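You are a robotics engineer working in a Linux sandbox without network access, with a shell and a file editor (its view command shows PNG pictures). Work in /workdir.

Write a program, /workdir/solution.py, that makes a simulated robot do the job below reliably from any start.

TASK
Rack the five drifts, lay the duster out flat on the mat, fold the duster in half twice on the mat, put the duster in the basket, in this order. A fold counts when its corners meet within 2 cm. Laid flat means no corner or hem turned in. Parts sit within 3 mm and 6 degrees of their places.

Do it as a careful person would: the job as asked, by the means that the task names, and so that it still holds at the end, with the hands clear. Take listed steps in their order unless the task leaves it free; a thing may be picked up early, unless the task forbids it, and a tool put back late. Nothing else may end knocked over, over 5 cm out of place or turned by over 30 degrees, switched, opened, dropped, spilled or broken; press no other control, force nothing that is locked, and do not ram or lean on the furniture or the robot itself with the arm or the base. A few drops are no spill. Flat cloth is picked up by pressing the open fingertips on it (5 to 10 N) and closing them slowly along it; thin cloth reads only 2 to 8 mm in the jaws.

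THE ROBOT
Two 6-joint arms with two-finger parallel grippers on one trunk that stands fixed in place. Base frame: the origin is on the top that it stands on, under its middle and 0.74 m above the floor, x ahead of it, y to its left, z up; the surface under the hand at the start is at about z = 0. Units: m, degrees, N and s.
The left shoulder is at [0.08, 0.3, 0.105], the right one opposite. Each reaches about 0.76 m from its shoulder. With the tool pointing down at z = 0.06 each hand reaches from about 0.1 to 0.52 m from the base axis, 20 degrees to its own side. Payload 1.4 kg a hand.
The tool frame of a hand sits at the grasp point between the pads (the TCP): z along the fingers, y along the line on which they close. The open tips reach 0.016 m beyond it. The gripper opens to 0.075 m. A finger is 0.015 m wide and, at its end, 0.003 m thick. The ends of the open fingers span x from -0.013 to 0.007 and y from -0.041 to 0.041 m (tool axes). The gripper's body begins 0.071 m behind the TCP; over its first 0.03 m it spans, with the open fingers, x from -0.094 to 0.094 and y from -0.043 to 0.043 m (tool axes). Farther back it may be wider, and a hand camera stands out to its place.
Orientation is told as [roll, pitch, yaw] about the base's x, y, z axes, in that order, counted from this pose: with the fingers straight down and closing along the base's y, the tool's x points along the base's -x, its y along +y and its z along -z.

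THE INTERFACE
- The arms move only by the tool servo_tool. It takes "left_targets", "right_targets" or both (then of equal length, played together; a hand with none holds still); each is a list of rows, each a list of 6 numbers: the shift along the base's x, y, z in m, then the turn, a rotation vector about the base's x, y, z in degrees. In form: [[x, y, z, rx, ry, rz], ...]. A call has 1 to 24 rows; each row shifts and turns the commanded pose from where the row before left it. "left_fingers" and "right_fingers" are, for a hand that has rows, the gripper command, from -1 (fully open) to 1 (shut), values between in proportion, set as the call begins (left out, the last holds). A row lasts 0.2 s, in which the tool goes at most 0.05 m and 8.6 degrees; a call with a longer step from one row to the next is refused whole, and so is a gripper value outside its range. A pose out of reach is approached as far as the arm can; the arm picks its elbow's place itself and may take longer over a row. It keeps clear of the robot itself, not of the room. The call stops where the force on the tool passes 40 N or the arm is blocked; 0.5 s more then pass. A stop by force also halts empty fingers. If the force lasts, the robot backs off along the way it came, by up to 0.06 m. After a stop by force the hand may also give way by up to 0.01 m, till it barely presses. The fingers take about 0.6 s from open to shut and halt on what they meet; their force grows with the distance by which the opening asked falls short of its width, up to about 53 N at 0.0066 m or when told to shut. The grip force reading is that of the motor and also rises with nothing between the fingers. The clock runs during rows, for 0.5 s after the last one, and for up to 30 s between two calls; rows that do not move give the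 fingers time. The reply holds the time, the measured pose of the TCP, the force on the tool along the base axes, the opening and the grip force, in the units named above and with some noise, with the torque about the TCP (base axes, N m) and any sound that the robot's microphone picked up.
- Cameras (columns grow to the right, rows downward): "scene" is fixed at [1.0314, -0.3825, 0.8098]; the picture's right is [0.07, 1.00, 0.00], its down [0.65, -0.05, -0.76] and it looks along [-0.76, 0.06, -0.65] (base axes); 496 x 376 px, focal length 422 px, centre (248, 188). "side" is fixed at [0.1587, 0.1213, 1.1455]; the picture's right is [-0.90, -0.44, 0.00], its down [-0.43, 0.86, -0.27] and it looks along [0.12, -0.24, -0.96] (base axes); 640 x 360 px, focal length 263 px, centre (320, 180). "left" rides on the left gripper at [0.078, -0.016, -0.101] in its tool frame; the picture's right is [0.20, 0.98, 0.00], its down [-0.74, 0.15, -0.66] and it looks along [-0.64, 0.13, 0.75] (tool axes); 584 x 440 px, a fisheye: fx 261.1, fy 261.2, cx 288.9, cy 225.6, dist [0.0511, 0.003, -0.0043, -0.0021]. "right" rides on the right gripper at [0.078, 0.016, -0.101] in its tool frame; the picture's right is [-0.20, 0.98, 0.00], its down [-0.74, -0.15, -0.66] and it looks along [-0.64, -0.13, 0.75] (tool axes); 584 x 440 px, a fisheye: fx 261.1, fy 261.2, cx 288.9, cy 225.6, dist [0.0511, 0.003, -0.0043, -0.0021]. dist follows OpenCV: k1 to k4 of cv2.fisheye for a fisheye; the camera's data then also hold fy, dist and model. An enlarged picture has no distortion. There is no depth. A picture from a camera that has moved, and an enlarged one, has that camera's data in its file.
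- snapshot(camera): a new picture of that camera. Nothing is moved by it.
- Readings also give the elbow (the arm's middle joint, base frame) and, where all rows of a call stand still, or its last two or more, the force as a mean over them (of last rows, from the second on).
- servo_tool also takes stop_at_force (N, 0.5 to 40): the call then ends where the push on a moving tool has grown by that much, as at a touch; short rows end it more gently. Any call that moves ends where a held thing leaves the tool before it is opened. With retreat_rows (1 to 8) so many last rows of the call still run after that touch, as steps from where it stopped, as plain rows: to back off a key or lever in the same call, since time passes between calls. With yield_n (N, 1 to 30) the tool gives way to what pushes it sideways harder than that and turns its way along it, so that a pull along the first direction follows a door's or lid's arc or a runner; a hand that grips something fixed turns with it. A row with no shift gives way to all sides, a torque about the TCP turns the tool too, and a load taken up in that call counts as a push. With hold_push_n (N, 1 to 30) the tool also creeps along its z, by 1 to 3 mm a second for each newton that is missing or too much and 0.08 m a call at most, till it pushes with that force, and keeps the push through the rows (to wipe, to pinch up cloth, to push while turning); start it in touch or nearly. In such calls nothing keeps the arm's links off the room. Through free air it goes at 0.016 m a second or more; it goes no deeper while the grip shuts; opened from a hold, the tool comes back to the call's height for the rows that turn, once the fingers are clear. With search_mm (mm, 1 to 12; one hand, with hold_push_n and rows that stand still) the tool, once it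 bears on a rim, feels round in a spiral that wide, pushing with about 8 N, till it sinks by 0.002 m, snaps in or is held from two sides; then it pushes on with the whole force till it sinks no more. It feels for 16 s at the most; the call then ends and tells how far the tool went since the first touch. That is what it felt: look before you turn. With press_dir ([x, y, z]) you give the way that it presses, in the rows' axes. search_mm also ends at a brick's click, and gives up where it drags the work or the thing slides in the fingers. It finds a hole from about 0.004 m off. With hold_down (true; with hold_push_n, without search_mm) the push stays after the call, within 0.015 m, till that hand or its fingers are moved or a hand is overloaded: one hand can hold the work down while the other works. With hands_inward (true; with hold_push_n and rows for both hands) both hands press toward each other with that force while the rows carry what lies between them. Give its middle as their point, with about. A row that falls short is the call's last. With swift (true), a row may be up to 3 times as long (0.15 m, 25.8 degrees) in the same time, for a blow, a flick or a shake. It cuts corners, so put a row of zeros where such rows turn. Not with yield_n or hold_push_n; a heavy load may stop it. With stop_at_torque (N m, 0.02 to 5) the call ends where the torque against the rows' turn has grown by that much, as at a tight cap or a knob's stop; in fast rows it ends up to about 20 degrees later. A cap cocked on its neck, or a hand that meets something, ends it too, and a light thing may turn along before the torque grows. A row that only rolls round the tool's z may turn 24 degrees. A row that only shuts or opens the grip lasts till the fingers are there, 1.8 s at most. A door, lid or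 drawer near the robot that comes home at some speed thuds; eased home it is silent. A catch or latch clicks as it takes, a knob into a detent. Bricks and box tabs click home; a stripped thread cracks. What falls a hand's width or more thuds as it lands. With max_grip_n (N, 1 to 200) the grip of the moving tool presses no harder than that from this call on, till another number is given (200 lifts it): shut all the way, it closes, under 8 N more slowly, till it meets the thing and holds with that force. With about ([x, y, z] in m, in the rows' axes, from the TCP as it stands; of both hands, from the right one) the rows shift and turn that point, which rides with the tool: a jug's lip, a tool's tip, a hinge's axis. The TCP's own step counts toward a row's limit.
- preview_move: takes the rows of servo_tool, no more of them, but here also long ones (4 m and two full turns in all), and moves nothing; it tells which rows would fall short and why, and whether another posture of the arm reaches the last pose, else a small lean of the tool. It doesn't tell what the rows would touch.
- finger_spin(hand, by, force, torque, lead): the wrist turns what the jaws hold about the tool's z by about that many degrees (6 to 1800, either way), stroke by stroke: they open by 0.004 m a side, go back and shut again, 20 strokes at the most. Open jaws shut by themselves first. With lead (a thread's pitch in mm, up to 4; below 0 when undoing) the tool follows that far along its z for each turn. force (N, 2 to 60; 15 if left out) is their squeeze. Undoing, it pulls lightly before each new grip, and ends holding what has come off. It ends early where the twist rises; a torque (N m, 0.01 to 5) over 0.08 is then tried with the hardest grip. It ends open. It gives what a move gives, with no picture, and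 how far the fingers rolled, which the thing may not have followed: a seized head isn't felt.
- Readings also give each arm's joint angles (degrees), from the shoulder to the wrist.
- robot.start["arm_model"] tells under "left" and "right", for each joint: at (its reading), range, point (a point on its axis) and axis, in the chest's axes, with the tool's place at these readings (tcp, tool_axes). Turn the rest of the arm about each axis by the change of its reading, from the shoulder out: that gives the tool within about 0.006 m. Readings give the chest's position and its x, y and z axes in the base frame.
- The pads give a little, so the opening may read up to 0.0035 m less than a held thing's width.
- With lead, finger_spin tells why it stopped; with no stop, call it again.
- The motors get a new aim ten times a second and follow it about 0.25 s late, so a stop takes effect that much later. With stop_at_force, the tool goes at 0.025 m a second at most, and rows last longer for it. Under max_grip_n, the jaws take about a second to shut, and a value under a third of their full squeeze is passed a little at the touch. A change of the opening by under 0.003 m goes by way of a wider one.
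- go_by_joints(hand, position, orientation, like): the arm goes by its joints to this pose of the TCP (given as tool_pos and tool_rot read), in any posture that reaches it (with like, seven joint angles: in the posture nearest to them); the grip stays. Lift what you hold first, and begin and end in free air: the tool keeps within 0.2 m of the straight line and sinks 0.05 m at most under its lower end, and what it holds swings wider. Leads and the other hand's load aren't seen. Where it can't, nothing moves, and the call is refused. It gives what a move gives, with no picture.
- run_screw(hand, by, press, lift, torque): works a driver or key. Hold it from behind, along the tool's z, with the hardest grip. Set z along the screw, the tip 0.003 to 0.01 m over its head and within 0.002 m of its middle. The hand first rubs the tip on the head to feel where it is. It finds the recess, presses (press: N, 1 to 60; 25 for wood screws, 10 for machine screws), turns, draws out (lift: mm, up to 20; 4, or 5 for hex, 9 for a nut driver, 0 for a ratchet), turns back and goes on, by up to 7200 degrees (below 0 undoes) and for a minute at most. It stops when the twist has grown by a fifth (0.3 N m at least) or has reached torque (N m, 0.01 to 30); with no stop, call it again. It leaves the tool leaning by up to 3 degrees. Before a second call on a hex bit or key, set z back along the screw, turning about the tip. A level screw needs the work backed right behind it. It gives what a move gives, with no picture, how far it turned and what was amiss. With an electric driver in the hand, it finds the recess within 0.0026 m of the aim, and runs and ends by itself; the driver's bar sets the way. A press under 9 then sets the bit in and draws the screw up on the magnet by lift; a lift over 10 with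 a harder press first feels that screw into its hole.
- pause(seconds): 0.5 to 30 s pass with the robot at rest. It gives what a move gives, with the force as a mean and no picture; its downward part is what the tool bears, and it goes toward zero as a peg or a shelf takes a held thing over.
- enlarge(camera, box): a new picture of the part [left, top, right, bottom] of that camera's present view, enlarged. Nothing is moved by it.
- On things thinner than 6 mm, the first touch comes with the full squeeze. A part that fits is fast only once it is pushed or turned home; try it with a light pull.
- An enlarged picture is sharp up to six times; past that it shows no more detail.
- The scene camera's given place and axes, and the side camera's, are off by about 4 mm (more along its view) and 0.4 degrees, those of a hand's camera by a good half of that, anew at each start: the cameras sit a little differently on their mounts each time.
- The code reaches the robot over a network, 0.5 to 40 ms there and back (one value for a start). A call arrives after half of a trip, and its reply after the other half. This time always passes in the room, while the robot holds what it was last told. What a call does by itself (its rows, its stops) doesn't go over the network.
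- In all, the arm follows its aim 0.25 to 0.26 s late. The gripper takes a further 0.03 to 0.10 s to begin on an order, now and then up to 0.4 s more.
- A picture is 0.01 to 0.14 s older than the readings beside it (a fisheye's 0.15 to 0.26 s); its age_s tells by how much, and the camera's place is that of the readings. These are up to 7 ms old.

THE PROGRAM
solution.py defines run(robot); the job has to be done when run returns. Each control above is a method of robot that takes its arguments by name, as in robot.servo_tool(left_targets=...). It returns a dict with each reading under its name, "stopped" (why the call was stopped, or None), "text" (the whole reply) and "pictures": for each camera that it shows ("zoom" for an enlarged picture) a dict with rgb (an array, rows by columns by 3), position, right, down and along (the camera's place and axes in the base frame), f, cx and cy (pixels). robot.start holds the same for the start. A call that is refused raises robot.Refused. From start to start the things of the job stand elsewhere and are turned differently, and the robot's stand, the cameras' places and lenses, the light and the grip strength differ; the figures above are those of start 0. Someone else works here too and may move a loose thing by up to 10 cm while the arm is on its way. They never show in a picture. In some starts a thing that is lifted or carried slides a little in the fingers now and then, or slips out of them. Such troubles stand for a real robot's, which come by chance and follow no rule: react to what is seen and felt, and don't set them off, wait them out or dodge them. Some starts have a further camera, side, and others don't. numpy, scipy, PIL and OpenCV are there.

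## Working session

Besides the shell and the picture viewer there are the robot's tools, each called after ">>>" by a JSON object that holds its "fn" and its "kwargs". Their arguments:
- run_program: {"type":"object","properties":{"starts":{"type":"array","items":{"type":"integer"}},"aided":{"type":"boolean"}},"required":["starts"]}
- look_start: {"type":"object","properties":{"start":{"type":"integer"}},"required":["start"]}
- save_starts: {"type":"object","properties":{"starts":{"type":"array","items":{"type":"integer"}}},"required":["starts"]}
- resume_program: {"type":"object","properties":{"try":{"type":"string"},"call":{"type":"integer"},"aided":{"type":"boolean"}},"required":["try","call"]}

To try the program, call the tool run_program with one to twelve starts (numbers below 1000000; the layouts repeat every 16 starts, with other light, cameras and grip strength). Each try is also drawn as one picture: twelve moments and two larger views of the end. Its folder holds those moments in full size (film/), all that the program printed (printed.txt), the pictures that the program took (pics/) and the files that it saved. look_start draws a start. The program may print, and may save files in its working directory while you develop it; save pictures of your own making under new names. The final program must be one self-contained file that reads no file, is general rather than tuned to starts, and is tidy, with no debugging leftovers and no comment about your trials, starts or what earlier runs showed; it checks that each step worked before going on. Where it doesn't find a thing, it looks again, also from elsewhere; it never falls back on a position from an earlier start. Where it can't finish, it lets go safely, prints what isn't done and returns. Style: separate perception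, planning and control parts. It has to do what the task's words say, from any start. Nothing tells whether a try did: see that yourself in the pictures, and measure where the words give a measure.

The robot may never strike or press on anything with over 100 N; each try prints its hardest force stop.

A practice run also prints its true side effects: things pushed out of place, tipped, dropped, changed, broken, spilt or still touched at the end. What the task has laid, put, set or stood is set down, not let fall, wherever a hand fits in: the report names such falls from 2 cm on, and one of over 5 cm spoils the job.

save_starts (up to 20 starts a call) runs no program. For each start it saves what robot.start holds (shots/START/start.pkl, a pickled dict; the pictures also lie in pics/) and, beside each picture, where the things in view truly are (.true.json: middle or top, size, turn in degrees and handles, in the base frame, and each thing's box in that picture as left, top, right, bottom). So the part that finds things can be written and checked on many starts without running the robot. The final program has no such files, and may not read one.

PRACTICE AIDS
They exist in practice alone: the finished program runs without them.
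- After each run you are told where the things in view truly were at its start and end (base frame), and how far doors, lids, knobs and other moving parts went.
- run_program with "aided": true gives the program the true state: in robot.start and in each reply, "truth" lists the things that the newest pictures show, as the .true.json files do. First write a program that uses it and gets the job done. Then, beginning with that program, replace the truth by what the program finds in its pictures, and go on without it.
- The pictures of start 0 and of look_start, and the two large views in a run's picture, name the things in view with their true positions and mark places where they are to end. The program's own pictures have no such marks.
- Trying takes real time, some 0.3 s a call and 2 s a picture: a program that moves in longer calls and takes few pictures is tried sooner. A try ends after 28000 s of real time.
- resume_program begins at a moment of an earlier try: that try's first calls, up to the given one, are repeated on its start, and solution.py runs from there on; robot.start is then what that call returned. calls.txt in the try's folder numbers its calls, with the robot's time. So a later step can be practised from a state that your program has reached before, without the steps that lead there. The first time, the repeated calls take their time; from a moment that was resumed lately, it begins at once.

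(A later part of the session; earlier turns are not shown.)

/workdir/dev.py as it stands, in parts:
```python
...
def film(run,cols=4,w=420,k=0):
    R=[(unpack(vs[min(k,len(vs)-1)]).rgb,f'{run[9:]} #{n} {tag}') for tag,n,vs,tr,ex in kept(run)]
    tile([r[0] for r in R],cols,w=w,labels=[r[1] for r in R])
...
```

```bash
cd /workdir && cat src/45_duster.py && cat exp/w5.py exp/gg.py exp/v0.py exp/v1.py exp/k0.py exp/g0.py exp/w0.py exp/m1.py
```

```text
# ======================================================================================
# Perception: the duster
# ======================================================================================

DUSTER_SIDE = 0.31
CHECK = DUSTER_SIDE / 4
CLOTH_LEVEL = MAT_TOP + 0.002
OUTLINE_EXCESS = 0.002
TIP_RADIUS = 0.035
NECK_WIDTH = 0.05


def is_duster(rgb):
    return (yellowness(rgb) > 0.27) & (greenness(rgb) < 0.02)


def duster_mask(views, places, z, witnesses=1):
    """Where at level z enough views show the duster, and none shows the mat or the table."""
    seen = bare = 0
    for view in views:
        rgb, shown = view.look_up(at_height(places, z))
        seen, bare = seen + (shown & is_duster(rgb)), bare + (shown & ~is_duster(rgb) & (rgb[..., 0] < 150))
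    return (seen >= witnesses) & (bare == 0)


def red_lines(views, chart):
    """How strongly each cell of the chart shows a line of the duster's check; the sharper a view, the more it counts."""
    points, total, weights = at_height(chart.places(), CLOTH_LEVEL + 0.002), 0.0, 1e-6
    for view in views:
        rgb, shown = view.look_up(points)
        cloth = 1.0 * ndimage.binary_erosion(shown & is_duster(rgb), iterations=2)
        fine, broad = (ndimage.gaussian_filter(cloth * greenness(rgb), blur) / (ndimage.gaussian_filter(cloth, blur) + 1e-6)
                       for blur in np.array([0.001, 0.005]) / chart.cell)
        weight = cloth * np.abs(np.linalg.det(np.stack(np.gradient(view.project(points), axis=(0, 1)), axis=-1)))
        total, weights = total + weight * (broad - fine), weights + weight
    return total / weights


class Tip(NamedTuple):
    """A point where the outline sticks out. Cloth covers a quarter of a disc round a right-angled one."""
    point: np.ndarray
    inward: np.ndarray
    cover: float = 0.5
    rim_index: int = 0

    def deeper(self, depth):
        return self._replace(point=self.point + depth * self.inward)


class Crossing(NamedTuple):
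    """Where two lines of the check cross, and the ways in which they run."""
    point: np.ndarray
    ways: np.ndarray

    @property
    def corner(self):
        """The corner that lies one square of the check farther on."""
        return Tip(self.point + CHECK * self.ways.sum(axis=0), -unit(self.ways.sum(axis=0)), 0.25)


class Outline:
    """The duster as seen from above."""

    def __init__(self, chart, mask, views):
        self.chart, self.mask, self.views = chart, mask, views
        self.cells = chart.places()[mask]
        self.middle = self.cells.mean(axis=0)
        self.area = len(self.cells) * (chart.cell / DUSTER_SIDE) ** 2
        pixels = max(cv2.findContours(mask.astype(np.uint8), cv2.RETR_EXTERNAL, cv2.CHAIN_APPROX_NONE)[0], key=len)[:, 0]
        self.rim = chart.place(pixels)
        disc = length(Chart.around(np.zeros(2), TIP_RADIUS, chart.cell).places()) < TIP_RADIUS
        cover = read_at(mean_over(mask, disc), pixels) + np.linspace(0, 1e-5, len(pixels))
        sharpest = (cover == ndimage.minimum_filter1d(cover, int(0.07 / chart.cell), mode="wrap")) & (cover < 0.46)
        self.tips = [Tip(self.rim[i], self.inward_at(self.rim[i]), cover[i], i) for i in np.flatnonzero(sharpest)]

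    def inward_at(self, point):
        return unit(self.cells[length(self.cells - point) < 1.3 * TIP_RADIUS].mean(axis=0) - point)

    def rim_between(self, first, second):
        """The shorter stretch of the rim from one tip to another."""
        steps = int(wrap(second.rim_index - first.rim_index, len(self.rim)))
        return self.rim.take(first.rim_index + np.sign(steps) * np.arange(abs(steps) + 1), axis=0, mode="wrap")

    def bend_between(self, first, second):
        """How far the rim strays from the straight line between two tips."""
        return np.abs((self.rim_between(first, second) - first.point) @ across(unit(second.point - first.point))).max()

    def outermost(self, outward):
        """The point of the rim that lies farthest towards this bearing, or one for each of many."""
        return self.rim[np.argmax(self.rim @ heading(outward).T, axis=0)]

    def sides(self):
        """The width and the length of the smallest rectangle round the outline."""
        return np.sort(cv2.minAreaRect((1000 * self.rim).astype(np.float32))[1]) / 1000

    def tip_towards(self, outward):
        index = np.argmax(self.rim @ heading(outward))
        return min(self.tips, key=lambda tip: abs(wrap(tip.rim_index - index, len(self.rim))))

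    def nearest_inside(self, point, depth):
        """The place nearest to a point among those that lie this deep within the outline."""
        depths = ndimage.distance_transform_edt(self.mask)[self.mask] * self.chart.cell
        return self.cells[np.argmin(length(self.cells - point) + 10 * np.maximum(depth - depths, 0.0))]

    def yaw(self):
        """How far the check is turned."""
        lines = red_lines(self.views, Chart.around(self.middle, 0.13, 0.001))
        slope = ndimage.gaussian_filter(lines, 1.5, order=(1, 0)) + 1j * ndimage.gaussian_filter(lines, 1.5, order=(0, 1))
        return np.angle(np.sum(slope ** 4 / (np.abs(slope) ** 2 + 1e-12)), deg=True) / 4

    def crossing_near(self, place, yaw):
        """The crossing of the check that lies nearest to a place, with its lines about along and across `yaw`; or None."""
        chart, window = Chart.around(place, 0.09, 0.001), Chart.around(np.zeros(2), 0.04, 0.001).places()
        lines = np.minimum(red_lines(self.views, chart), 0.05)
        ways = heading(yaw + np.array([[0.0], [90.0]]) + np.arange(-24, 25))
        scores = np.array([[mean_over(lines, np.exp(-(window @ across(way) / 0.001) ** 2) * (length(window) < 0.04))
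                            for way in fan] for fan in ways])
        near = np.abs(Frame(place, yaw).to_local(chart.places())).max(axis=-1) < CHECK / 2
        strength = near * np.sqrt(scores.max(axis=1).clip(0.0).prod(axis=0))
        row, col = np.unravel_index(strength.argmax(), strength.shape)
        if strength.max() < 0.01:
            return None
        return Crossing(chart.place([col, row]), np.array([fan[score[:, row, col].argmax()] for fan, score in zip(ways, scores)]))

    def corner_crossing(self, corner, outward):
        """The upper layer's last crossing before a corner of the outline that points to this bearing; or None."""
        return self.crossing_near(corner - 1.9 * CHECK * heading(outward), outward - 45)

    def extent(self, start, way):
        """How far the outline goes on from a place within it."""
        cells = Frame(start, bearing(way)).to_local(self.cells)
        return np.sum((cells[:, 0] > 0) * np.maximum(1 - np.abs(cells[:, 1]) / 0.015, 0.0)) * self.chart.cell ** 2 / 0.015

    def margins(self, crossing):
        """How far lower layers stick out at the two hems that meet in the corner beyond this crossing."""
        return np.array([self.extent(crossing.point + CHECK / 2 * other, way) - CHECK - OUTLINE_EXCESS
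                         for way, other in (crossing.ways, crossing.ways[::-1])]).clip(0.0)

    def neck(self, outward, width=NECK_WIDTH):
        """Where the corner that points to this bearing is just narrow enough to lie between the open jaws."""
        corner = Frame(self.outermost(outward), outward)
        cells = corner.to_local(self.cells[length(self.cells - corner.centre) < 0.075])
        for depth in np.arange(0.038, 0.012, -0.002):
            row = cells[np.abs(cells[:, 0] + depth) < 0.002, 1]
            if len(row) and np.ptp(row) < width:
                break
        return Frame(corner.to_base([-depth, (row.min(initial=0) + row.max(initial=0)) / 2]), outward)


def cloth_chart(mat):
    return Chart(mat.frame.centre - [0.27, 0.36], mat.frame.centre + [0.27, 0.62], 0.0015)


def find_duster(views, mat, rack, level=CLOTH_LEVEL):
    """The duster's outline in these views, or None."""
    chart = cloth_chart(mat)
    places = chart.places()
    mask = duster_mask(views, places, level)
    for z in (0.012, 0.02):
        mask |= duster_mask(views, places, z, witnesses=3)
    mask &= (rack.beyond(places) > 0.012) & (places[..., 0] < mat.table_rim)
    mask = ndimage.binary_opening(ndimage.binary_fill_holes(ndimage.binary_closing(mask, iterations=2)))
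    labels, count = ndimage.label(mask)
    sizes = np.bincount(labels[mask], minlength=1)
    return Outline(chart, labels == sizes.argmax(), views) if sizes.max() * chart.cell ** 2 > 0.004 else None


def has_moved(before, after, mat):
    """Whether the duster has left one place for another between two views of a fixed camera."""
    places = at_height(cloth_chart(mat).places()[::2, ::2], CLOTH_LEVEL)
    (then, shown_then), (now, shown_now) = before.look_up(places), after.look_up(places)
    change = (shown_then & shown_now) * (1 * is_duster(now) - is_duster(then))
    return all(ndimage.binary_erosion(change == sign).sum() > 25 for sign in (-1, 1))


def is_spread(outline):
    """Whether the outline is the full square, with no corner or hem missing."""
    corners = outline.outermost(outline.yaw() + np.arange(45, 360, 90))
    return (outline.area > 1.015 and length(corners - np.roll(corners, 1, axis=0)).min() > 0.3
            and length(corners[:2] - corners[2:]).min() > 0.43)


def open_corners(outline):
    """For both ends of a halved duster: the upper corner, and how far beyond it the lower one is seen to lie; or None."""
    yaw = outline.yaw()
    right, left = (outline.crossing_near(outline.middle + CHECK * heading(yaw + 2 * side), yaw + side - 45) for side in (-45, 45))
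    if not (right and left and 0.42 < outline.area < 0.62):
        return None
    (right_side, right_hem), (left_hem, left_side) = outline.margins(right), outline.margins(left)
    aside = (left_side - right_side) * heading(yaw + 90)
    return [(right.corner, right_hem * heading(yaw) + aside), (left.corner, left_hem * heading(yaw) + aside)]


def is_halved(outline):
    ends = open_corners(outline)
    return ends and all(length(shift) < 0.014 for _, shift in ends)


def is_quartered(outline):
    return outline.sides()[1] < 0.19 and outline.area > 0.19
def main(robot):
    D=setup(robot); rig=D.rig; o=D.survey()
    neck=D.gather(o.neck(OUT)); p=rig.pose(RIGHT); y0=bearing(p.axes[:,1])-90; log('yaw',y0,neck.yaw)
    def st(x,y,z,a,lean=0,to=0): return {RIGHT:holding_at(RIGHT,np.array([x,y]),z,y0+a,lean,to)}
    for aa in ARC:
        D.carry([st(*a) for a in aa]); zoom(D,r=0.16,p=rig.pose(RIGHT).at(TIP)*[1,1,0.5],cams=('scene',LEFT)); show(rig,RIGHT)
    D.release([RIGHT],0.025); D.survey()
ARC=[[(0,-0.115,0.08,0),(0,-0.07,0.135,10)],[(0,-0.01,0.15,50)],[(0.01,0.06,0.13,120)],[(0.015,0.11,0.085,180)],[(0.0,0.14,0.04,190),(-0.005,0.145,0.02,180)]]
VAR=dict(G=0)
def gather_v(self, neck):
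    rig=self.rig; G=VAR['G'] if PHASE[0]=='fold_again' else 0
    lean=16 if G==3 else 0
    def pose(neck): return within_reach(RIGHT, Pose.placing(TIP, at_height(neck.centre, CLOTH_LEVEL+0.00015*lean), attitude(neck.yaw,lean)))
    def aim(neck,width,level):
        view = rig.look_closer(RIGHT, at_height(neck.centre, CLOTH_LEVEL), 0.08); keep('aim',[view],**ex(self))
        return need(find_duster([view], self.mat, self.rack, level), "it is not where it was").neck(neck.yaw,width)
    self.hover_over({RIGHT: pose(neck)}, JAW_SPAN)
    n0=neck=aim(neck,0.07 if G==3 else 0.05,CLOTH_LEVEL+0.004)
    self.touch_down({RIGHT: pose(neck)})
    if G==2:
        rig.hold([RIGHT], rows=3, **PINCH_PUSH); rig.hold([RIGHT], rows=5, opening=0.016, **PINCH_PUSH)
        keep('tip',[rig.look_closer('scene',rig.pose(RIGHT).at(TIP),0.08)]); cloth_truth('NARROW')
        rig.hold([RIGHT], rows=2, opening=JAW_SPAN); self.lift([RIGHT],0.04)
        neck=aim(neck,0.056,CLOTH_LEVEL+0.004); cloth_truth('OPENED'); log('  deeper',mm(n0.to_local(neck.centre)))
        self.touch_down({RIGHT: pose(neck)})
    self.shut_on_cloth([RIGHT])
    need(self.holds(RIGHT), "the fingers missed its corner")
    keep('tip',[rig.look_closer('scene',rig.pose(RIGHT).at(TIP),0.08)]); c=cloth_truth('GATHERED')
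    log('GATHER',G,mm(neck.centre),[mm(at_height(Frame(rig.pose(RIGHT).at(TIP)[:2],neck.yaw).to_local(p),p[2]-rig.pose(RIGHT).at(TIP)[2])) for p in c if length(p[:2]-neck.centre)<0.08])
    return neck
Dusting.gather=gather_v
@before(Dusting,'release')
def _(s,hands,*a):
    if PHASE[0]=='fold_again':
        zoom(s,'rel',r=0.12,p=s.rig.pose(RIGHT).at(TIP)+[-0.04,0.03,0])
        if LEFT in hands: show(s.rig,RIGHT); show(s.rig,LEFT); log('  z axes',{h:s.rig.pose(h).axes[:,2] for h in HANDS})
_db=doubling_back
def doubling_back(corner,span): log('TAIL',mm(corner),mm(span)); return _db(corner,span)
def main(robot):
    D=setup(robot); D.holding={LEFT}; o=D.glance(); D.basket=find_basket(D.views+list(map(D.rig.look,D.rig.fixed)),D.mat)
    try: D.fold_again(o)
    except Mishap as e: print('Not',e)
def ex(s): return dict(mat=s.mat.frame.__dict__,rack=s.rack.frame.__dict__)
def spread():
    t=SPY.truth.get('duster')
    if not t: return ''
    c=np.array(t['own_corners']); return ' '.join(f'{i}{j}:{1000*length(c[i]-c[j]):.0f}' for i,j in itertools.combinations(range(4),2) if length(c[i]-c[j])<0.1)+f' open {t["lies_open"]}'
PHASE=['state']
def before(cls,name):
    old=getattr(cls,name)
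    def deco(f):
        def g(s,*a,**k):
            f(s,*a,**k); return old(s,*a,**k)
        setattr(cls,name,g)
    return deco
for _n in ('flatten','fold','fold_again','stow'):
    @before(Dusting,_n)
    def _(s,*a,_n=_n): PHASE[0]='state' if _n=='flatten' else _n; log('PHASE',_n,spread())
@after(Dusting,'stow')
def _(s,r,*a): log('PHASE done',spread())
@after(Dusting,'glance')
def _(s,r,*a):
    cloth_truth('STATE'); keep(PHASE[0],s.views,**ex(s))
    if r: log('  area',round(r.area,2),mm(r.sides()),spread(),*([[(mm(t.point),round(float(t.cover),2)) for t in r.tips]] if PHASE[0]=='state' else []))
KIND=[None]
def noted(f):
    def g(*a):
        move=f(*a)
        if move: KIND[0]=move.kind; log('MOVED',move.kind,True,{h:(mm(g.spot),round(g.yaw),round(float(np.degrees(np.arccos(min(1,-g.pose.axes[2,2]))))),round(float(g.opening),3),round(g.cost)) for h,g in move.grips.items()})
        return move
    return g
laying=noted(laying); drawing_out=noted(drawing_out)
@after(Dusting,'stroke')
def _(s,r,starts,ends,*a): log('STROKED',{h:(mm(starts[h]),mm(ends[h]-starts[h]),mm(s.rig.pose(h).at(TIP)[:2]-ends[h])) for h in ends})
@after(Dusting,'shut_on_cloth')
def _(s,r,hands): log('  shut',{h:(s.rig.opening(h),SPY.last[h+'_grasp_force']) for h in hands})
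@before(Dusting,'shut_on_cloth')
def _(s,hands):
    log('  down',{h:(mm(s.rig.pose(h).at(TIP)),tilt(s.rig,h)) for h in hands})
    if PHASE[0]!='state':
        for h in hands: keep('tip',[s.rig.look_closer(h,s.rig.pose(h).at(TIP),0.06)],**ex(s))
@after(Dusting,'gather')
def _(s,r,neck): log('GATHER',mm(neck.centre),mm(r.centre)); show(s.rig,RIGHT); keep('tip',[s.rig.look_closer('scene',s.rig.pose(RIGHT).at(TIP),0.08)]); cloth_truth()
@after(Rig,'move')
def _(s,r,*a,**k):
    if STROKING[0] and k.get('free') is False: log('  drag',r,{h:(mm(s.pose(h).at(TIP)),SPY.last[h+'_wrist_force'],s.arms[h].angles.round().tolist(),s.arms[h].lead.round().tolist()) for h in a[0]})
STROKING=[0]
before(Dusting,'stroke')(lambda *a:STROKING.insert(0,1)); after(Dusting,'stroke')(lambda *a:STROKING.insert(0,0))
_oc=open_corners
def open_corners(o):
    r=_oc(o); t=SPY.truth.get('duster')
    if r and t:
        c=np.array(t['own_corners'])
        for k,(corner,shift) in enumerate(r):
            p=c[np.argsort(length(c[:,:2]-corner.point))[:2]]; p=p[p[:,2].argsort()]
            log('  OPEN',k,mm(shift),'true',mm(p[0]-p[1]),'upper err',mm(corner.point-p[1,:2]))
    return r
_st=stowing
@after(Dusting,'release')
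def _(s,r,*a):
    if PHASE[0]=='stow':
        s.rig.travel({RIGHT:lookout(RIGHT,s.mat)}); keep('basket',[s.rig.look_closer('scene',at_height(s.basket.frame.centre,0.0),0.17)])
def setup(robot):
    rig=Rig(robot)
    mat=find_slab(Mat,rig.look_closer('scene',np.array([0.22,-0.25,0]),0.35),Chart.around(np.array([0.22,-0.25]),0.35,0.005)); rig.tie_to(mat)
    rack=Rack(Frame(mat.frame.centre+[-0.005,-0.335],0.0))
    return Dusting(rig,mat,rack)
def racked(robot):
    rig=Rig(robot); rack=search_for(rig,Rack,np.array([0.24,-0.6]),0.24,(-88,-40,-65))
    try:
        if not globals().get('SKIP'): Racking(rig,rack).run()
    except GiveUp as e: print('Not racked',e)
    log('RACKED')
    return Dusting(rig,search_for(rig,Mat,np.array([0.22,-0.25]),0.35,(-47,0,30)),rack)
def corner_tips(o):
    """near-right, far-right, far-left, near-left"""
    return [max(o.tips,key=lambda t:t.point@d) for d in ([-1,-1],[1,-1],[1,1],[-1,1])]
def peek(D,tag='peek'): keep(tag,[D.rig.look_closer('scene',at_height(D.mat.frame.centre+[0.08,0],0.05),0.27)],mat=D.mat.frame.__dict__); cloth_truth(tag)
@after(Rig,"hold")
def _(s,r,hands,*a,**k):
    if 'hold_push_n' in k and k.get('opening') is None: log('  press',{h:(mm(s.pose(h).at(TIP)),SPY.last[h+'_wrist_force'][2],tilt(s,h)) for h in hands})
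def tilt(rig,h): return round(float(np.degrees(rig.pose(h).axes[2,1])),1)
def zoom(D,tag='z',r=0.2,cams=('scene',),p=None):
    p=at_height(flat_place(D.mat)+[0.06,0],0.04) if p is None else p
    for c in cams: keep(tag,[D.rig.look_closer(c,p,r)])
    cloth_truth(tag); log(spread())
MOST_ATTEMPTS, MOST_MOVES = 1, 18
def main(robot): real_run(robot)
@before(Dusting,'release')
def _(s,hands,*a):
    if PHASE[0]=='fold_again' and LEFT in hands: peek(s); show(s.rig,RIGHT); show(s.rig,LEFT)
@after(Dusting,'release')
def _(s,r,*a):
    if PHASE[0]=='stow':
        s.rig.travel({RIGHT:lookout(RIGHT,s.mat)}); keep('basket',[s.rig.look_closer(c,at_height(s.basket.frame.centre,0.0),0.17) for c in ('scene',RIGHT)],**ex(s)); cloth_truth('BASKET'); log(spread())
```

```bash
cd /workdir && cat src/70_control.py && cat exp/r0.py | head -60 && cat mk show
```

```text
# ======================================================================================
# Control
# ======================================================================================

FAST, SLOW, CREEP = 0.2, 0.1, 0.03
TRAVEL_HEIGHT = 0.1
MOST_SHORTFALL = 0.02
JOINT_LAG = np.array([0.35, 1.15, 1.15, 1.1, 0.8, 0.8])


class Arm:
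    """One arm: what it reads, where it truly is, and how far each joint's command leads its reading."""

    def __init__(self, hand, reply):
        self.hand = hand
        self.error = ArmError(hand)
        self.lag = JOINT_LAG.copy()
        self.lead = np.zeros(6)
        self.free = True
        self.take_readings(reply)

    def take_readings(self, reply):
        axes = Rotation.from_euler("xyz", reply[f"{self.hand}_tool_rot"], degrees=True).as_matrix() @ FINGERS_DOWN
        self.read = Pose(np.array(reply[f"{self.hand}_tool_pos"]), axes)
        self.angles = joint_angles(self.hand, self.read)
        self.opening = reply[f"{self.hand}_grip_width"]

    @property
    def pose(self):
        return self.read.changed(self.error.of_tool(self.read))

    def angles_for(self, pose):
        """What the joints read when the tool truly is at this pose."""
        read = pose
        for _ in range(3):
            read = pose.changed(-self.error.of_tool(read))
        return np.clip(joint_angles(self.hand, within_reach(self.hand, read, 3.0)), JOINT_LOW + 2, JOINT_HIGH - 3)

    def commands_for(self, course):
        """The joint commands, from the present one on, that lead the joints along a course in spite of friction."""
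        lead, commands = np.clip(self.lead, -self.lag, self.lag), [self.angles + self.lead]
        for angles, change in zip(course, np.diff(course, axis=0, prepend=[self.angles])):
            lead = np.clip(lead + 60 * change * np.abs(change), -self.lag, self.lag)
            commands.append(np.clip(angles + lead, JOINT_LOW, JOINT_HIGH - 1))
        return np.array(commands)

    def note_move(self, reply, command, free):
        """Takes in the reply to a move that ended at this command. Moves through free air show how great the lags are."""
        before, lead_before = self.angles, self.lead
        self.take_readings(reply)
        self.error.forget_play(np.abs(self.angles - before))
        lead = np.zeros(6) if reply["stopped"] else command - self.angles
        if free and self.free:
            turned_back = (lead * lead_before < -0.2 * self.lag ** 2) & ((self.angles - before) * lead > 0.1 * self.lag)
            self.lag = np.clip(self.lag + 0.4 * turned_back * (np.abs(lead) - self.lag), 0.6 * JOINT_LAG, 1.4 * JOINT_LAG)
        self.lead, self.free = np.clip(lead, -self.lag, self.lag) if free else lead, free


class Rig:
    """The robot, moved in true poses and giving pictures that are tied to the table."""

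    def __init__(self, robot):
        self.robot = robot
        self.arms = {hand: Arm(hand, robot.start) for hand in HANDS}
        self.fixed = {name: View(picture) for name, picture in robot.start["pictures"].items() if name not in HANDS}
        self.slab = None

    def pose(self, hand):
        return self.arms[hand].pose

    def poses(self):
        return {hand: self.pose(hand) for hand in HANDS}

    def opening(self, hand):
        return self.arms[hand].opening

    def servo(self, rows, opening, **options):
        """Sends each hand's rows; `opening` is None, one width for all of these hands or a width for each."""
        for hand in rows:
            options[f"{hand}_targets"] = np.asarray(rows[hand], float).tolist()
            if opening is not None:
                width = opening[hand] if isinstance(opening, dict) else opening
                options[f"{hand}_fingers"] = float(np.clip(1 - 2 * width / JAW_SPAN, -1, 1))
        return self.robot.servo_tool(**options)

    def move(self, paths, speed=FAST, opening=None, free=True, onward=False, **options):
        """Takes each hand through its poses, to end in free air or in touch. Returns whether the move ran to its end.

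        A move `onward` begins at its first pose, which the hand was told before and may not have reached.
        """
        courses = {hand: np.array([self.arms[hand].angles, *map(self.arms[hand].angles_for, path)][onward:])
                   for hand, path in paths.items()}
        courses, now = timed(courses, speed), {hand: arm.read for hand, arm in self.arms.items()}
        room = gap_between_arms({**now, **{hand: tool_pose(hand, course) for hand, course in courses.items()}}).min()
        if room < min(ARM_SPARE / 3, gap_between_arms(now) - 0.005):
            return False
        commands = in_short_rows({hand: self.arms[hand].commands_for(course) for hand, course in courses.items()})
        done, rows, shortfall = 0, len(next(iter(commands.values()))) - 1, 0.0
        while done < rows:
            reply = self.servo({hand: rows_along(hand, angles[done:done + 25]) for hand, angles in commands.items()}, opening, **options)
            short = re.search(r"out of reach.*?row (\d+).*?short by ([\d.]+) m", reply["text"])
            done = done + int(short[1]) if short else min(done + 24, rows)
            for hand, angles in commands.items():
                self.arms[hand].note_move(reply, angles[done], free and not short)
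            shortfall += max(float(short[2]), 0.003) if short else 0.0
            if reply["stopped"] or shortfall > MOST_SHORTFALL:
                return False
        return True

    def line(self, *stations, speed=SLOW, **options):
        """Takes the hands straight from station to station, each a pose for every hand that moves."""
        now = self.poses()
        paths = {hand: straight(hand, now[hand], *(station[hand] for station in stations), count=2 + 6 // len(stations))
                 for hand in stations[0]}
        return self.move(steered(paths, now), speed, **options)

    def travel(self, goals, opening=None):
        """Takes the hands to their goals, over all that lies on the table."""
        def raised(poses):
            return {hand: within_reach(hand, pose.moved(max(TRAVEL_HEIGHT - pose.at(TIP)[2], 0.0) * UP))
                    for hand, pose in poses.items()}

        now = self.poses()
        above_now, above_goals = raised({hand: now[hand] for hand in goals}), raised(goals)
        return all(self.move({hand: straight(hand, now[hand], above_now[hand], count=3) + path
                              + straight(hand, above_goals[hand], goals[hand], count=3)
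                              for hand, path in paths.items()}, opening=opening)
                   for paths in swings({**now, **above_now}, above_goals))

    def withdraw(self, goals):
        """Takes the open hands to their goals; arms that are hemmed in first make room."""
        for _ in range(4):
            if self.travel(goals, JAW_SPAN):
                return
            for hand in goals:
                self.move({hand: [roomier(hand, self.poses())]}, SLOW)

    def settle(self, goals, within=0.002, tries=3):
        """Corrects what is left between the hands, in free air, and their goals."""
        for _ in range(tries):
            off = {hand: [goal] for hand, goal in goals.items() if length(goal.at(TIP) - self.pose(hand).at(TIP)) > within}
            if not off:
                break
            self.move(off, CREEP)

    def hold(self, hands, rows=1, opening=None, **options):
        """Keeps the hands' commands as they are for some rows, as for the fingers to move."""
        reply = self.servo({hand: np.zeros((rows, 6)) for hand in hands}, opening, **options)
        for hand in hands:
            self.arms[hand].take_readings(reply)

    def tie_to(self, slab):
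        """Has all further pictures tied to this slab, or to none."""
        self.slab = slab
        for arm in self.arms.values():
            arm.error.loosen()

    def view(self, camera, picture):
        view = View(picture)
        view.hide(TRUNK_PARTS)
        for hand, arm in self.arms.items():
            view.hide(arm_parts(hand, arm.read if hand == camera else arm.pose, arm.opening, hand != camera))
        if camera in HANDS:
            self.arms[camera].error.learn(view, self.arms[camera].read, self.slab)
        elif self.slab:
            tie(view, self.slab, view.position, np.zeros(6), np.diag(np.repeat([0.008, 1.1], 3) ** 2))
        return view

    def look(self, camera):
        return self.view(camera, self.robot.snapshot(camera=camera)["pictures"][camera])

    def look_closer(self, camera, point, radius):
        """An enlarged view of what lies within `radius` of a point."""
        whole = self.look(camera) if camera in HANDS else self.fixed[camera]
        size = np.array(whole.clear.shape[::-1])
        pixels = whole.project(point + at_height(radius * heading(np.arange(0, 360, 30)), 0.0))
        half = min((np.ptp(pixels, axis=0) / size).max(), 1.0) * size / 2
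        middle = np.clip((pixels.min(axis=0) + pixels.max(axis=0)) / 2, half, size - half)
        box = np.append(middle - half, middle + half).round().astype(int).tolist()
        return self.view(camera, self.robot.enlarge(camera=camera, box=box)["pictures"]["zoom"])


def rows_along(hand, angles):
    return tool_pose(hand, angles[:-1]).step_to(tool_pose(hand, angles[1:]))


def in_short_rows(commands):
    """Each hand's joint commands, with more put in wherever a row would be too long for the robot."""
    rows = np.array([rows_along(hand, angles) for hand, angles in commands.items()])
    pieces = 1 + np.maximum(length(rows[..., :3]) / 0.049, length(rows[..., 3:]) / 8.4).max(axis=0).astype(int)
    return {hand: np.vstack([angles[:1], *(np.linspace(a, b, n + 1)[1:] for a, b, n in zip(angles, angles[1:], pieces))])
            for hand, angles in commands.items()}
def true_drift(i,rack):
    t=SPY.truth.get(DRIFT_NAMES[i]+' bearing drift')
    if t and 'mat' in SPY.truth: return at_height(rack.frame.to_base(np.array(t['centre'][:2])-SPY.truth['mat']['top'][:2]+[0.005,0.335]),t['centre'][2]),t['tilt']
    return np.full(3,np.nan),None
mm=lambda v:(1000*np.asarray(v)).round(1).tolist()
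def after(cls,name):
    old=getattr(cls,name)
    def deco(f):
        def g(s,*a,**k):
            r=old(s,*a,**k); f(s,r,*a,**k); return r
        setattr(cls,name,g)
    return deco
_print=print
def print(*a,**k):
    if 'file' in k or str(a[0]).startswith(('real','CRASH','Not','Done')): _print(*a,**k)
    if 'file' not in k: log('SAY',*a)
@after(Racking,'survey')
def _(s,r): log('SURVEY',s.rack.filled*1,[(i,round(1000*float(np.nan_to_num(length(d.centre-true_drift(i,s.rack)[0])))),round(float(np.degrees(np.arccos(d.axis[2]))))) for i,d in s.drifts.items() if not s.rack.filled[i]])
@after(Racking,'between_fingers')
def _(s,r,d,doubt):
    P=s.rig.pose(RIGHT); t,tl=true_drift(d.index,s.rack); b=(r or d.in_tool(P)).in_base(P)
    log('  FING',d.index,'NONE' if r is None else '','chg',mm(b.foot-d.foot),'err',mm(b.centre-t),'tilt',tl,round(float(np.degrees(np.arccos(min(1,b.axis[2])))),1),'slant',round(slant(b.in_tool(P))),'head',mm(b.in_tool(P).head))
@after(Rig,'line')
def _(s,r,*a,**k):
    R=globals().get('RK')
    if R and R.held and k.get('speed')==CREEP: log('  DOWN',mm(R.held.in_base(s.pose(RIGHT)).foot-at_height(R.rack.socket(R.held.index),0)),SPY.last['right_wrist_force'])
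@after(Racking,'__init__')
def _(s,r,*a): globals()['RK']=s
#!/bin/bash
# ./mk eN  -> dev build ; ./mk -> final build
cd /workdir
if [ -z "$1" ]; then cat src/*.py > solution.py; else cat src/*.py exp/devlib.py $(for a in "$@"; do echo exp/$a.py; done) > solution.py; fi
python3 lint.py
#!/bin/bash
cd /workdir; r=$(ls runs | tail -1); echo $r; cut -c1-170 runs/$r/log.txt | grep -v -e "'name'" -e " press " -e " drag " -e " down " -e "SAY real"; python3 - <<F
from dev import *
film('$r',cols=${1:-4},w=${2:-380})
F
```

```bash
cd /workdir; cat exp/w2.py exp/w3.py | head -70; cut -c1-260 runs/059_start102/log.txt | tail -30; python3 - <<F
from dev import *
film('059_start102',cols=4,w=380)
F
cat dev.py | head -120
```

```text
FOLD_LEAD=0.005
def main(robot):
    D=setup(robot); rig=D.rig; flat=D.survey(); PHASE[0]='state'
    move=first_fold(flat,D.mat); D.pinch(move.grips,flat); D.carry(*move.stretches); zoom(D); log('BOTH HOLD')
    l,r=(rig.pose(h).at(TIP)[:2] for h in HANDS)
    D.release([LEFT]); rig.withdraw({LEFT:overlooking(LEFT,0)})
    mid=(l+r)/2; R=length(l-r)/2; y0=wrap(move.grips[RIGHT].yaw); log(l,r,y0)
    def st(a): return {RIGHT:holding_at(RIGHT,mid+[0.015+0.02*np.sin(np.radians(a)),-R*np.cos(np.radians(a))],0.018+(R-0.03)*np.sin(np.radians(a)),y0+a)}
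    for aa in ((20,45),(70,90),(110,135),(160,180)):
        D.carry([st(a) for a in aa]); zoom(D,cams=('scene',LEFT))
    D.release([RIGHT]); D.survey(); zoom(D,cams=('scene',RIGHT))
def main(robot):
    D=setup(robot); rig=D.rig; D.holding={RIGHT}
    rig.travel({LEFT:lookout(LEFT,D.mat).moved(np.array([0.05,0.1,0]))})
    l,r=np.array([0.264,-0.137]),rig.pose(RIGHT).at(TIP)[:2]; mid=(l+r)/2
    def st(x,y,z,a): return {RIGHT:holding_at(RIGHT,mid+[x,y],z,-88+a)}
    for aa in ARC:
        D.carry([st(*a) for a in aa]); zoom(D,r=0.16,p=at_height(mid+[0.06,0.03],0.03)); show(rig,RIGHT)
    zoom(D,cams=(RIGHT,),r=0.1,p=rig.pose(RIGHT).at(TIP))
    D.release([RIGHT],0.02); D.survey(); zoom(D,cams=('scene',RIGHT),r=0.12,p=at_height(mid+[0.06,0.08],0.01))
[541s #8] STATE TRUE [[0.445, -0.101, 0.004], [0.127, -0.115, 0.004], [0.144, -0.428, 0.009], [0.459, -0.415, 0.002]] 1.0 0.01
[541s #8]   area 1.04 [321.0, 322.3]  open 1.0 [([153.7, -434.0], 0.29), ([464.2, -411.5], 0.31), ([447.7, -105.5], 0.28), ([132.7, -120.5], 0.29)]
[541s #10] MOVED fold True {'left': ([294.7, -135.6], -86, 15, 0.055, 14), 'right': ([309.6, -404.7], -88, 0, 0.055, 7)}
[553s #18]   down {'left': ([293.3, -134.1, 9.2], -0.1), 'right': ([308.3, -403.8, 10.1], -0.2)}
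[554s #19]   press {'left': ([293.0, -134.2, 9.0], 7.6, 0.1), 'right': ([308.3, -403.6, 10.3], 10.7, -0.2)}
[562s #21]   shut {'left': (0.0026, 13.6), 'right': (0.0022, 55.0)}
[569s #24] z TRUE [[0.403, -0.102, 0.009], [0.404, -0.105, 0.004], [0.411, -0.423, 0.004], [0.413, -0.42, 0.011]] 0.49 0.042
[569s #24] 01:6 23:8 open 0.49
[569s #24] BOTH HOLD
[576s #27] [ 0.264 -0.137] [ 0.273 -0.407] -87.99649315742944
[580s #31] z TRUE [[0.403, -0.103, 0.009], [0.404, -0.105, 0.004], [0.39, -0.42, 0.004], [0.391, -0.417, 0.007]] 0.46 0.08
[580s #31] 01:5 23:4 open 0.46
[582s #35] z TRUE [[0.403, -0.102, 0.009], [0.404, -0.105, 0.004], [0.313, -0.37, 0.018], [0.326, -0.365, 0.015]] 0.34 0.133
[582s #35] 01:6 23:14 open 0.34
[585s #39] z TRUE [[0.403, -0.102, 0.009], [0.404, -0.105, 0.004], [0.38, -0.262, 0.016], [0.374, -0.266, 0.012]] 0.26 0.098
[585s #39] 01:6 23:8 open 0.26
[587s #43] z TRUE [[0.403, -0.102, 0.009], [0.404, -0.105, 0.004], [0.398, -0.187, 0.007], [0.389, -0.197, 0.01]] 0.23 0.039
[587s #43] 01:6 02:85 03:96 12:82 13:93 23:14 open 0.23
[599s #51] STATE TRUE [[0.403, -0.102, 0.009], [0.404, -0.105, 0.004], [0.398, -0.187, 0.007], [0.391, -0.198, 0.011]] 0.23 0.038
[599s #51]   area 0.24 [147.5, 163.6] 01:6 02:85 03:97 12:82 13:94 23:14 open 0.23 [([257.2, -242.0], 0.32), ([413.2, -251.0], 0.3), ([407.2, -107.0], 0.29), ([249.7, -117.5], 0.3)]
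[599s #56] z TRUE [[0.403, -0.102, 0.009], [0.404, -0.105, 0.004], [0.398, -0.187, 0.007], [0.391, -0.198, 0.011]] 0.23 0.038
[599s #56] 01:6 02:85 03:97 12:82 13:94 23:14 open 0.23
[599s #56] SAY real 83 cpu 6
"""offline helpers"""
import glob,pickle,sys,json,time
for _f in sorted(glob.glob('/workdir/src/*.py')): exec(compile(open(_f).read(),_f,'exec'))
np.set_printoptions(suppress=True,linewidth=200,precision=4)
def shots(run):
    out=[]
    with open(f'/workdir/runs/{run}/shots.pkl','rb') as f:
        while True:
            try: tag,cam,pic,st=pickle.load(f)
            except EOFError: break
            pic['rgb']=cv2.imdecode(pic['rgb'],1); out.append((tag,cam,pic,st))
    return out
def pose_of(st,h): return Pose(np.array(st[h+'_tool_pos']),Rotation.from_euler('xyz',st[h+'_tool_rot'],degrees=True).as_matrix()@FINGERS_DOWN)
def view_of(pic,st):
    v=View(pic)
    for h in HANDS: v.hide(arm_parts(h,pose_of(st,h),st[h+"_grip_width"],False))
    return v
def tile(ims,cols,out='/workdir/my/m.png',w=None,labels=None):
    ims=[np.ascontiguousarray(np.clip(i,0,255).astype(np.uint8)) for i in ims]
    ims=[np.dstack([i]*3) if i.ndim==2 else i for i in ims]
    if w: ims=[cv2.resize(i,(w,i.shape[0]*w//i.shape[1]),interpolation=cv2.INTER_AREA) for i in ims]
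    if labels:
        for i,l in zip(ims,labels): cv2.putText(i,str(l),(2,11),0,0.4,(0,0,0),2); cv2.putText(i,str(l),(2,11),0,0.4,(255,255,255),1)
    H=max(i.shape[0] for i in ims);W=max(i.shape[1] for i in ims)
    ims=[np.pad(i,((0,H-i.shape[0]),(0,W-i.shape[1]),(0,0))) for i in ims]
    while len(ims)%cols: ims.append(ims[0]*0)
    cv2.imwrite(out,np.vstack([np.hstack(ims[i:i+cols]) for i in range(0,len(ims),cols)])[:,:,::-1])
def true(st,name): return next(t for t in st['truth'] if t['name'].startswith(name))
def kept(run):
    out=[]
    with open(f'/workdir/runs/{run}/views.pkl','rb') as f:
        while True:
            try: tag,n,vs,truth,extra=pickle.load(f)
            except EOFError: break
            out.append((tag,n,vs,truth,extra))
    return out
def unpack(d):
    v=View.__new__(View); v.__dict__.update(d); v.rgb=cv2.imdecode(d['rgb'],1).astype(np.float32); v.clear=cv2.imdecode(d['clear'],0); return v
def top(v,chart,z=0.004):
    rgb,sh=v.look_up(at_height(chart.places(),z)); return rgb*(0.45+0.55*sh[...,None])
def states(run,which=(0,),w=230,tag_='state',cell=0.0015):
    ims=[];lab=[]
    for tag,n,vs,truth,ex in kept(run):
        if tag!=tag_: continue
        c=ex['mat']['centre']; ch=Chart(c-[0.17,0.27],c+[0.28,0.3],cell)
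        for k in which:
            im=np.ascontiguousarray(top(unpack(vs[k]),ch))
            for i,p in enumerate(truth.get('duster',{}).get('own_corners',[])): cv2.putText(im,str(i),tuple((ch.pixel(p)+[-6,6]).astype(int).tolist()),0,0.6,(0,160,255),2)
            ims.append(im); lab.append(f'{run[9:]} #{n} {truth.get("duster",{}).get("lies_open","")}')
    return ims,lab
def pic(path):
    d=json.load(open(path[:-4]+'.json')); d['rgb']=cv2.imread(path)[:,:,::-1]; return View(d)
NAMES=['red','purple','blue','green','orange']
def rack_of(ex): return Rack(Frame(**ex['rack']))
def true_drifts(tr,rack):
    r0=np.array(tr['mat']['top'][:2])+[-0.005,-0.335]
    return [(Drift(i,at_height(rack.frame.to_base(np.array(tr[n+' bearing drift']['centre'][:2])-r0),tr[n+' bearing drift']['centre'][2]),UP),tr[n+' bearing drift']['tilt']) for i,n in enumerate(NAMES)]
def raws(run,k=0,tag_='state'):
    R=[(unpack(vs[k]).rgb,f'{run[9:]} #{n} {tr.get("duster",{}).get("lies_open","")}') for tag,n,vs,tr,ex in kept(run) if tag==tag_ and len(vs)>k]
    return [r[0] for r in R],[r[1] for r in R]
def state(run,n0):
    for tag,n,vs,tr,ex in kept(run):
        if n==n0 and tag=='state':
            mat=Mat(Frame(**ex['mat'])); views=[unpack(v) for v in vs]
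            return find_duster(views,mat,rack_of(ex)),mat,views,tr
def replay(move,mat,verbose=True):
    now={h:lookout(h,mat) for h in HANDS}; now.update({h:g.pose.moved(0.03*UP) for h,g in move.grips.items()})
    for stations in move.stretches:
        paths={h:straight(h,now[h],*(s[h] for s in stations),count=2+6//len(stations)) for h in stations[0]}
        paths=steered(paths,now)
        for i in range(len(paths[RIGHT])):
            now={**now,**{h:p[i] for h,p in paths.items()}}
            if verbose: print(' '.join(f'{h[0]} {now[h].at(TIP).round(2)} {joint_angles(h,now[h]).round().astype(int)} b{gap_to_body(h,now[h]):.3f}' for h in paths),f'gap {gap_between_arms(now):.3f}')
        if verbose: print()
def story(run):
    """top views of the states, labelled with the move that led to each"""
    import re
    ev=[(int(m[1]),(m[3] or 's')[0]+('!' if m[4]=='False' else '')) for m in re.finditer(r'#(\d+)\] (MOVED (\w+) (\w+)|STROKED)',open(f'/workdir/runs/{run}/log.txt').read())]
    ims,lab=states(run); out=[]
    for l in lab:
        n=int(l.split('#')[1].split()[0]); b=[k for m,k in ev if m<n]; out.append(l+' '+(b[-1].upper() if b else ''))
    return ims,out
def film(run,cols=4,w=420,k=0):
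    R=[(unpack(vs[min(k,len(vs)-1)]).rgb,f'{run[9:]} #{n} {tag}') for tag,n,vs,tr,ex in kept(run)]
    tile([r[0] for r in R],cols,w=w,labels=[r[1] for r in R])
def cached():
    for run,n,chart,bits,shape,ex,tr,b in pickle.load(open('/tmp/states.pkl','rb')):
        mask=np.unpackbits(bits)[:shape[0]*shape[1]].reshape(shape).astype(bool)
        yield run,n,Outline(chart,mask,[]),Mat(Frame(**ex['mat'])),tr,Basket(Frame(np.array(b['centre'][:2]),b['yaw']))
def worst(move,mat):
    now={h:lookout(h,mat) for h in HANDS}; now.update({h:g.pose.moved(0.03*UP) for h,g in move.grips.items()}); out=[]
    for stations in move.stretches:
        paths=steered({h:straight(h,now[h],*(s[h] for s in stations),count=2+6//len(stations)) for h in stations[0]},now)
        c=timed({h:joint_angles(h,Pose.stacked([now[h]]+p)) for h,p in paths.items()},0.14); P={h:tool_pose(h,a) for h,a in c.items()}
        out.append((min(gap_to_body(h,p).min() for h,p in P.items()),min(joint_room(h,p).min() for h,p in P.items()),gap_between_arms({**now,**P}).min()))
        now={**now,**{h:p[-1] for h,p in paths.items()}}
    return np.array(out)
def stories(run,starts,low=0.0,per=12,cols=6,w=260,skip=0):
    I=[];L=[]
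    for s in starts:
        ims,lab=story(f'{run}_start{s}')
        sel=[(i,l[:-1]+'b' if l[-1]=='S' else l) for k,(i,l) in enumerate(zip(ims,lab)) if (float(l.split()[2])>low or l[-1] in 'DE') and not (k+1<len(lab) and lab[k+1].split()[-1]==l.split()[-1] and l.split()[-1] in 'EH' and float(lab[k+1].split()[2])>0.5)][skip:skip+per]
        pad=-len(sel)%cols
        I+=[i for i,l in sel]+[sel[0][0]*0]*pad; L+=[l for i,l in sel]+['']*pad
    tile(I,cols,w=w,labels=L)
```

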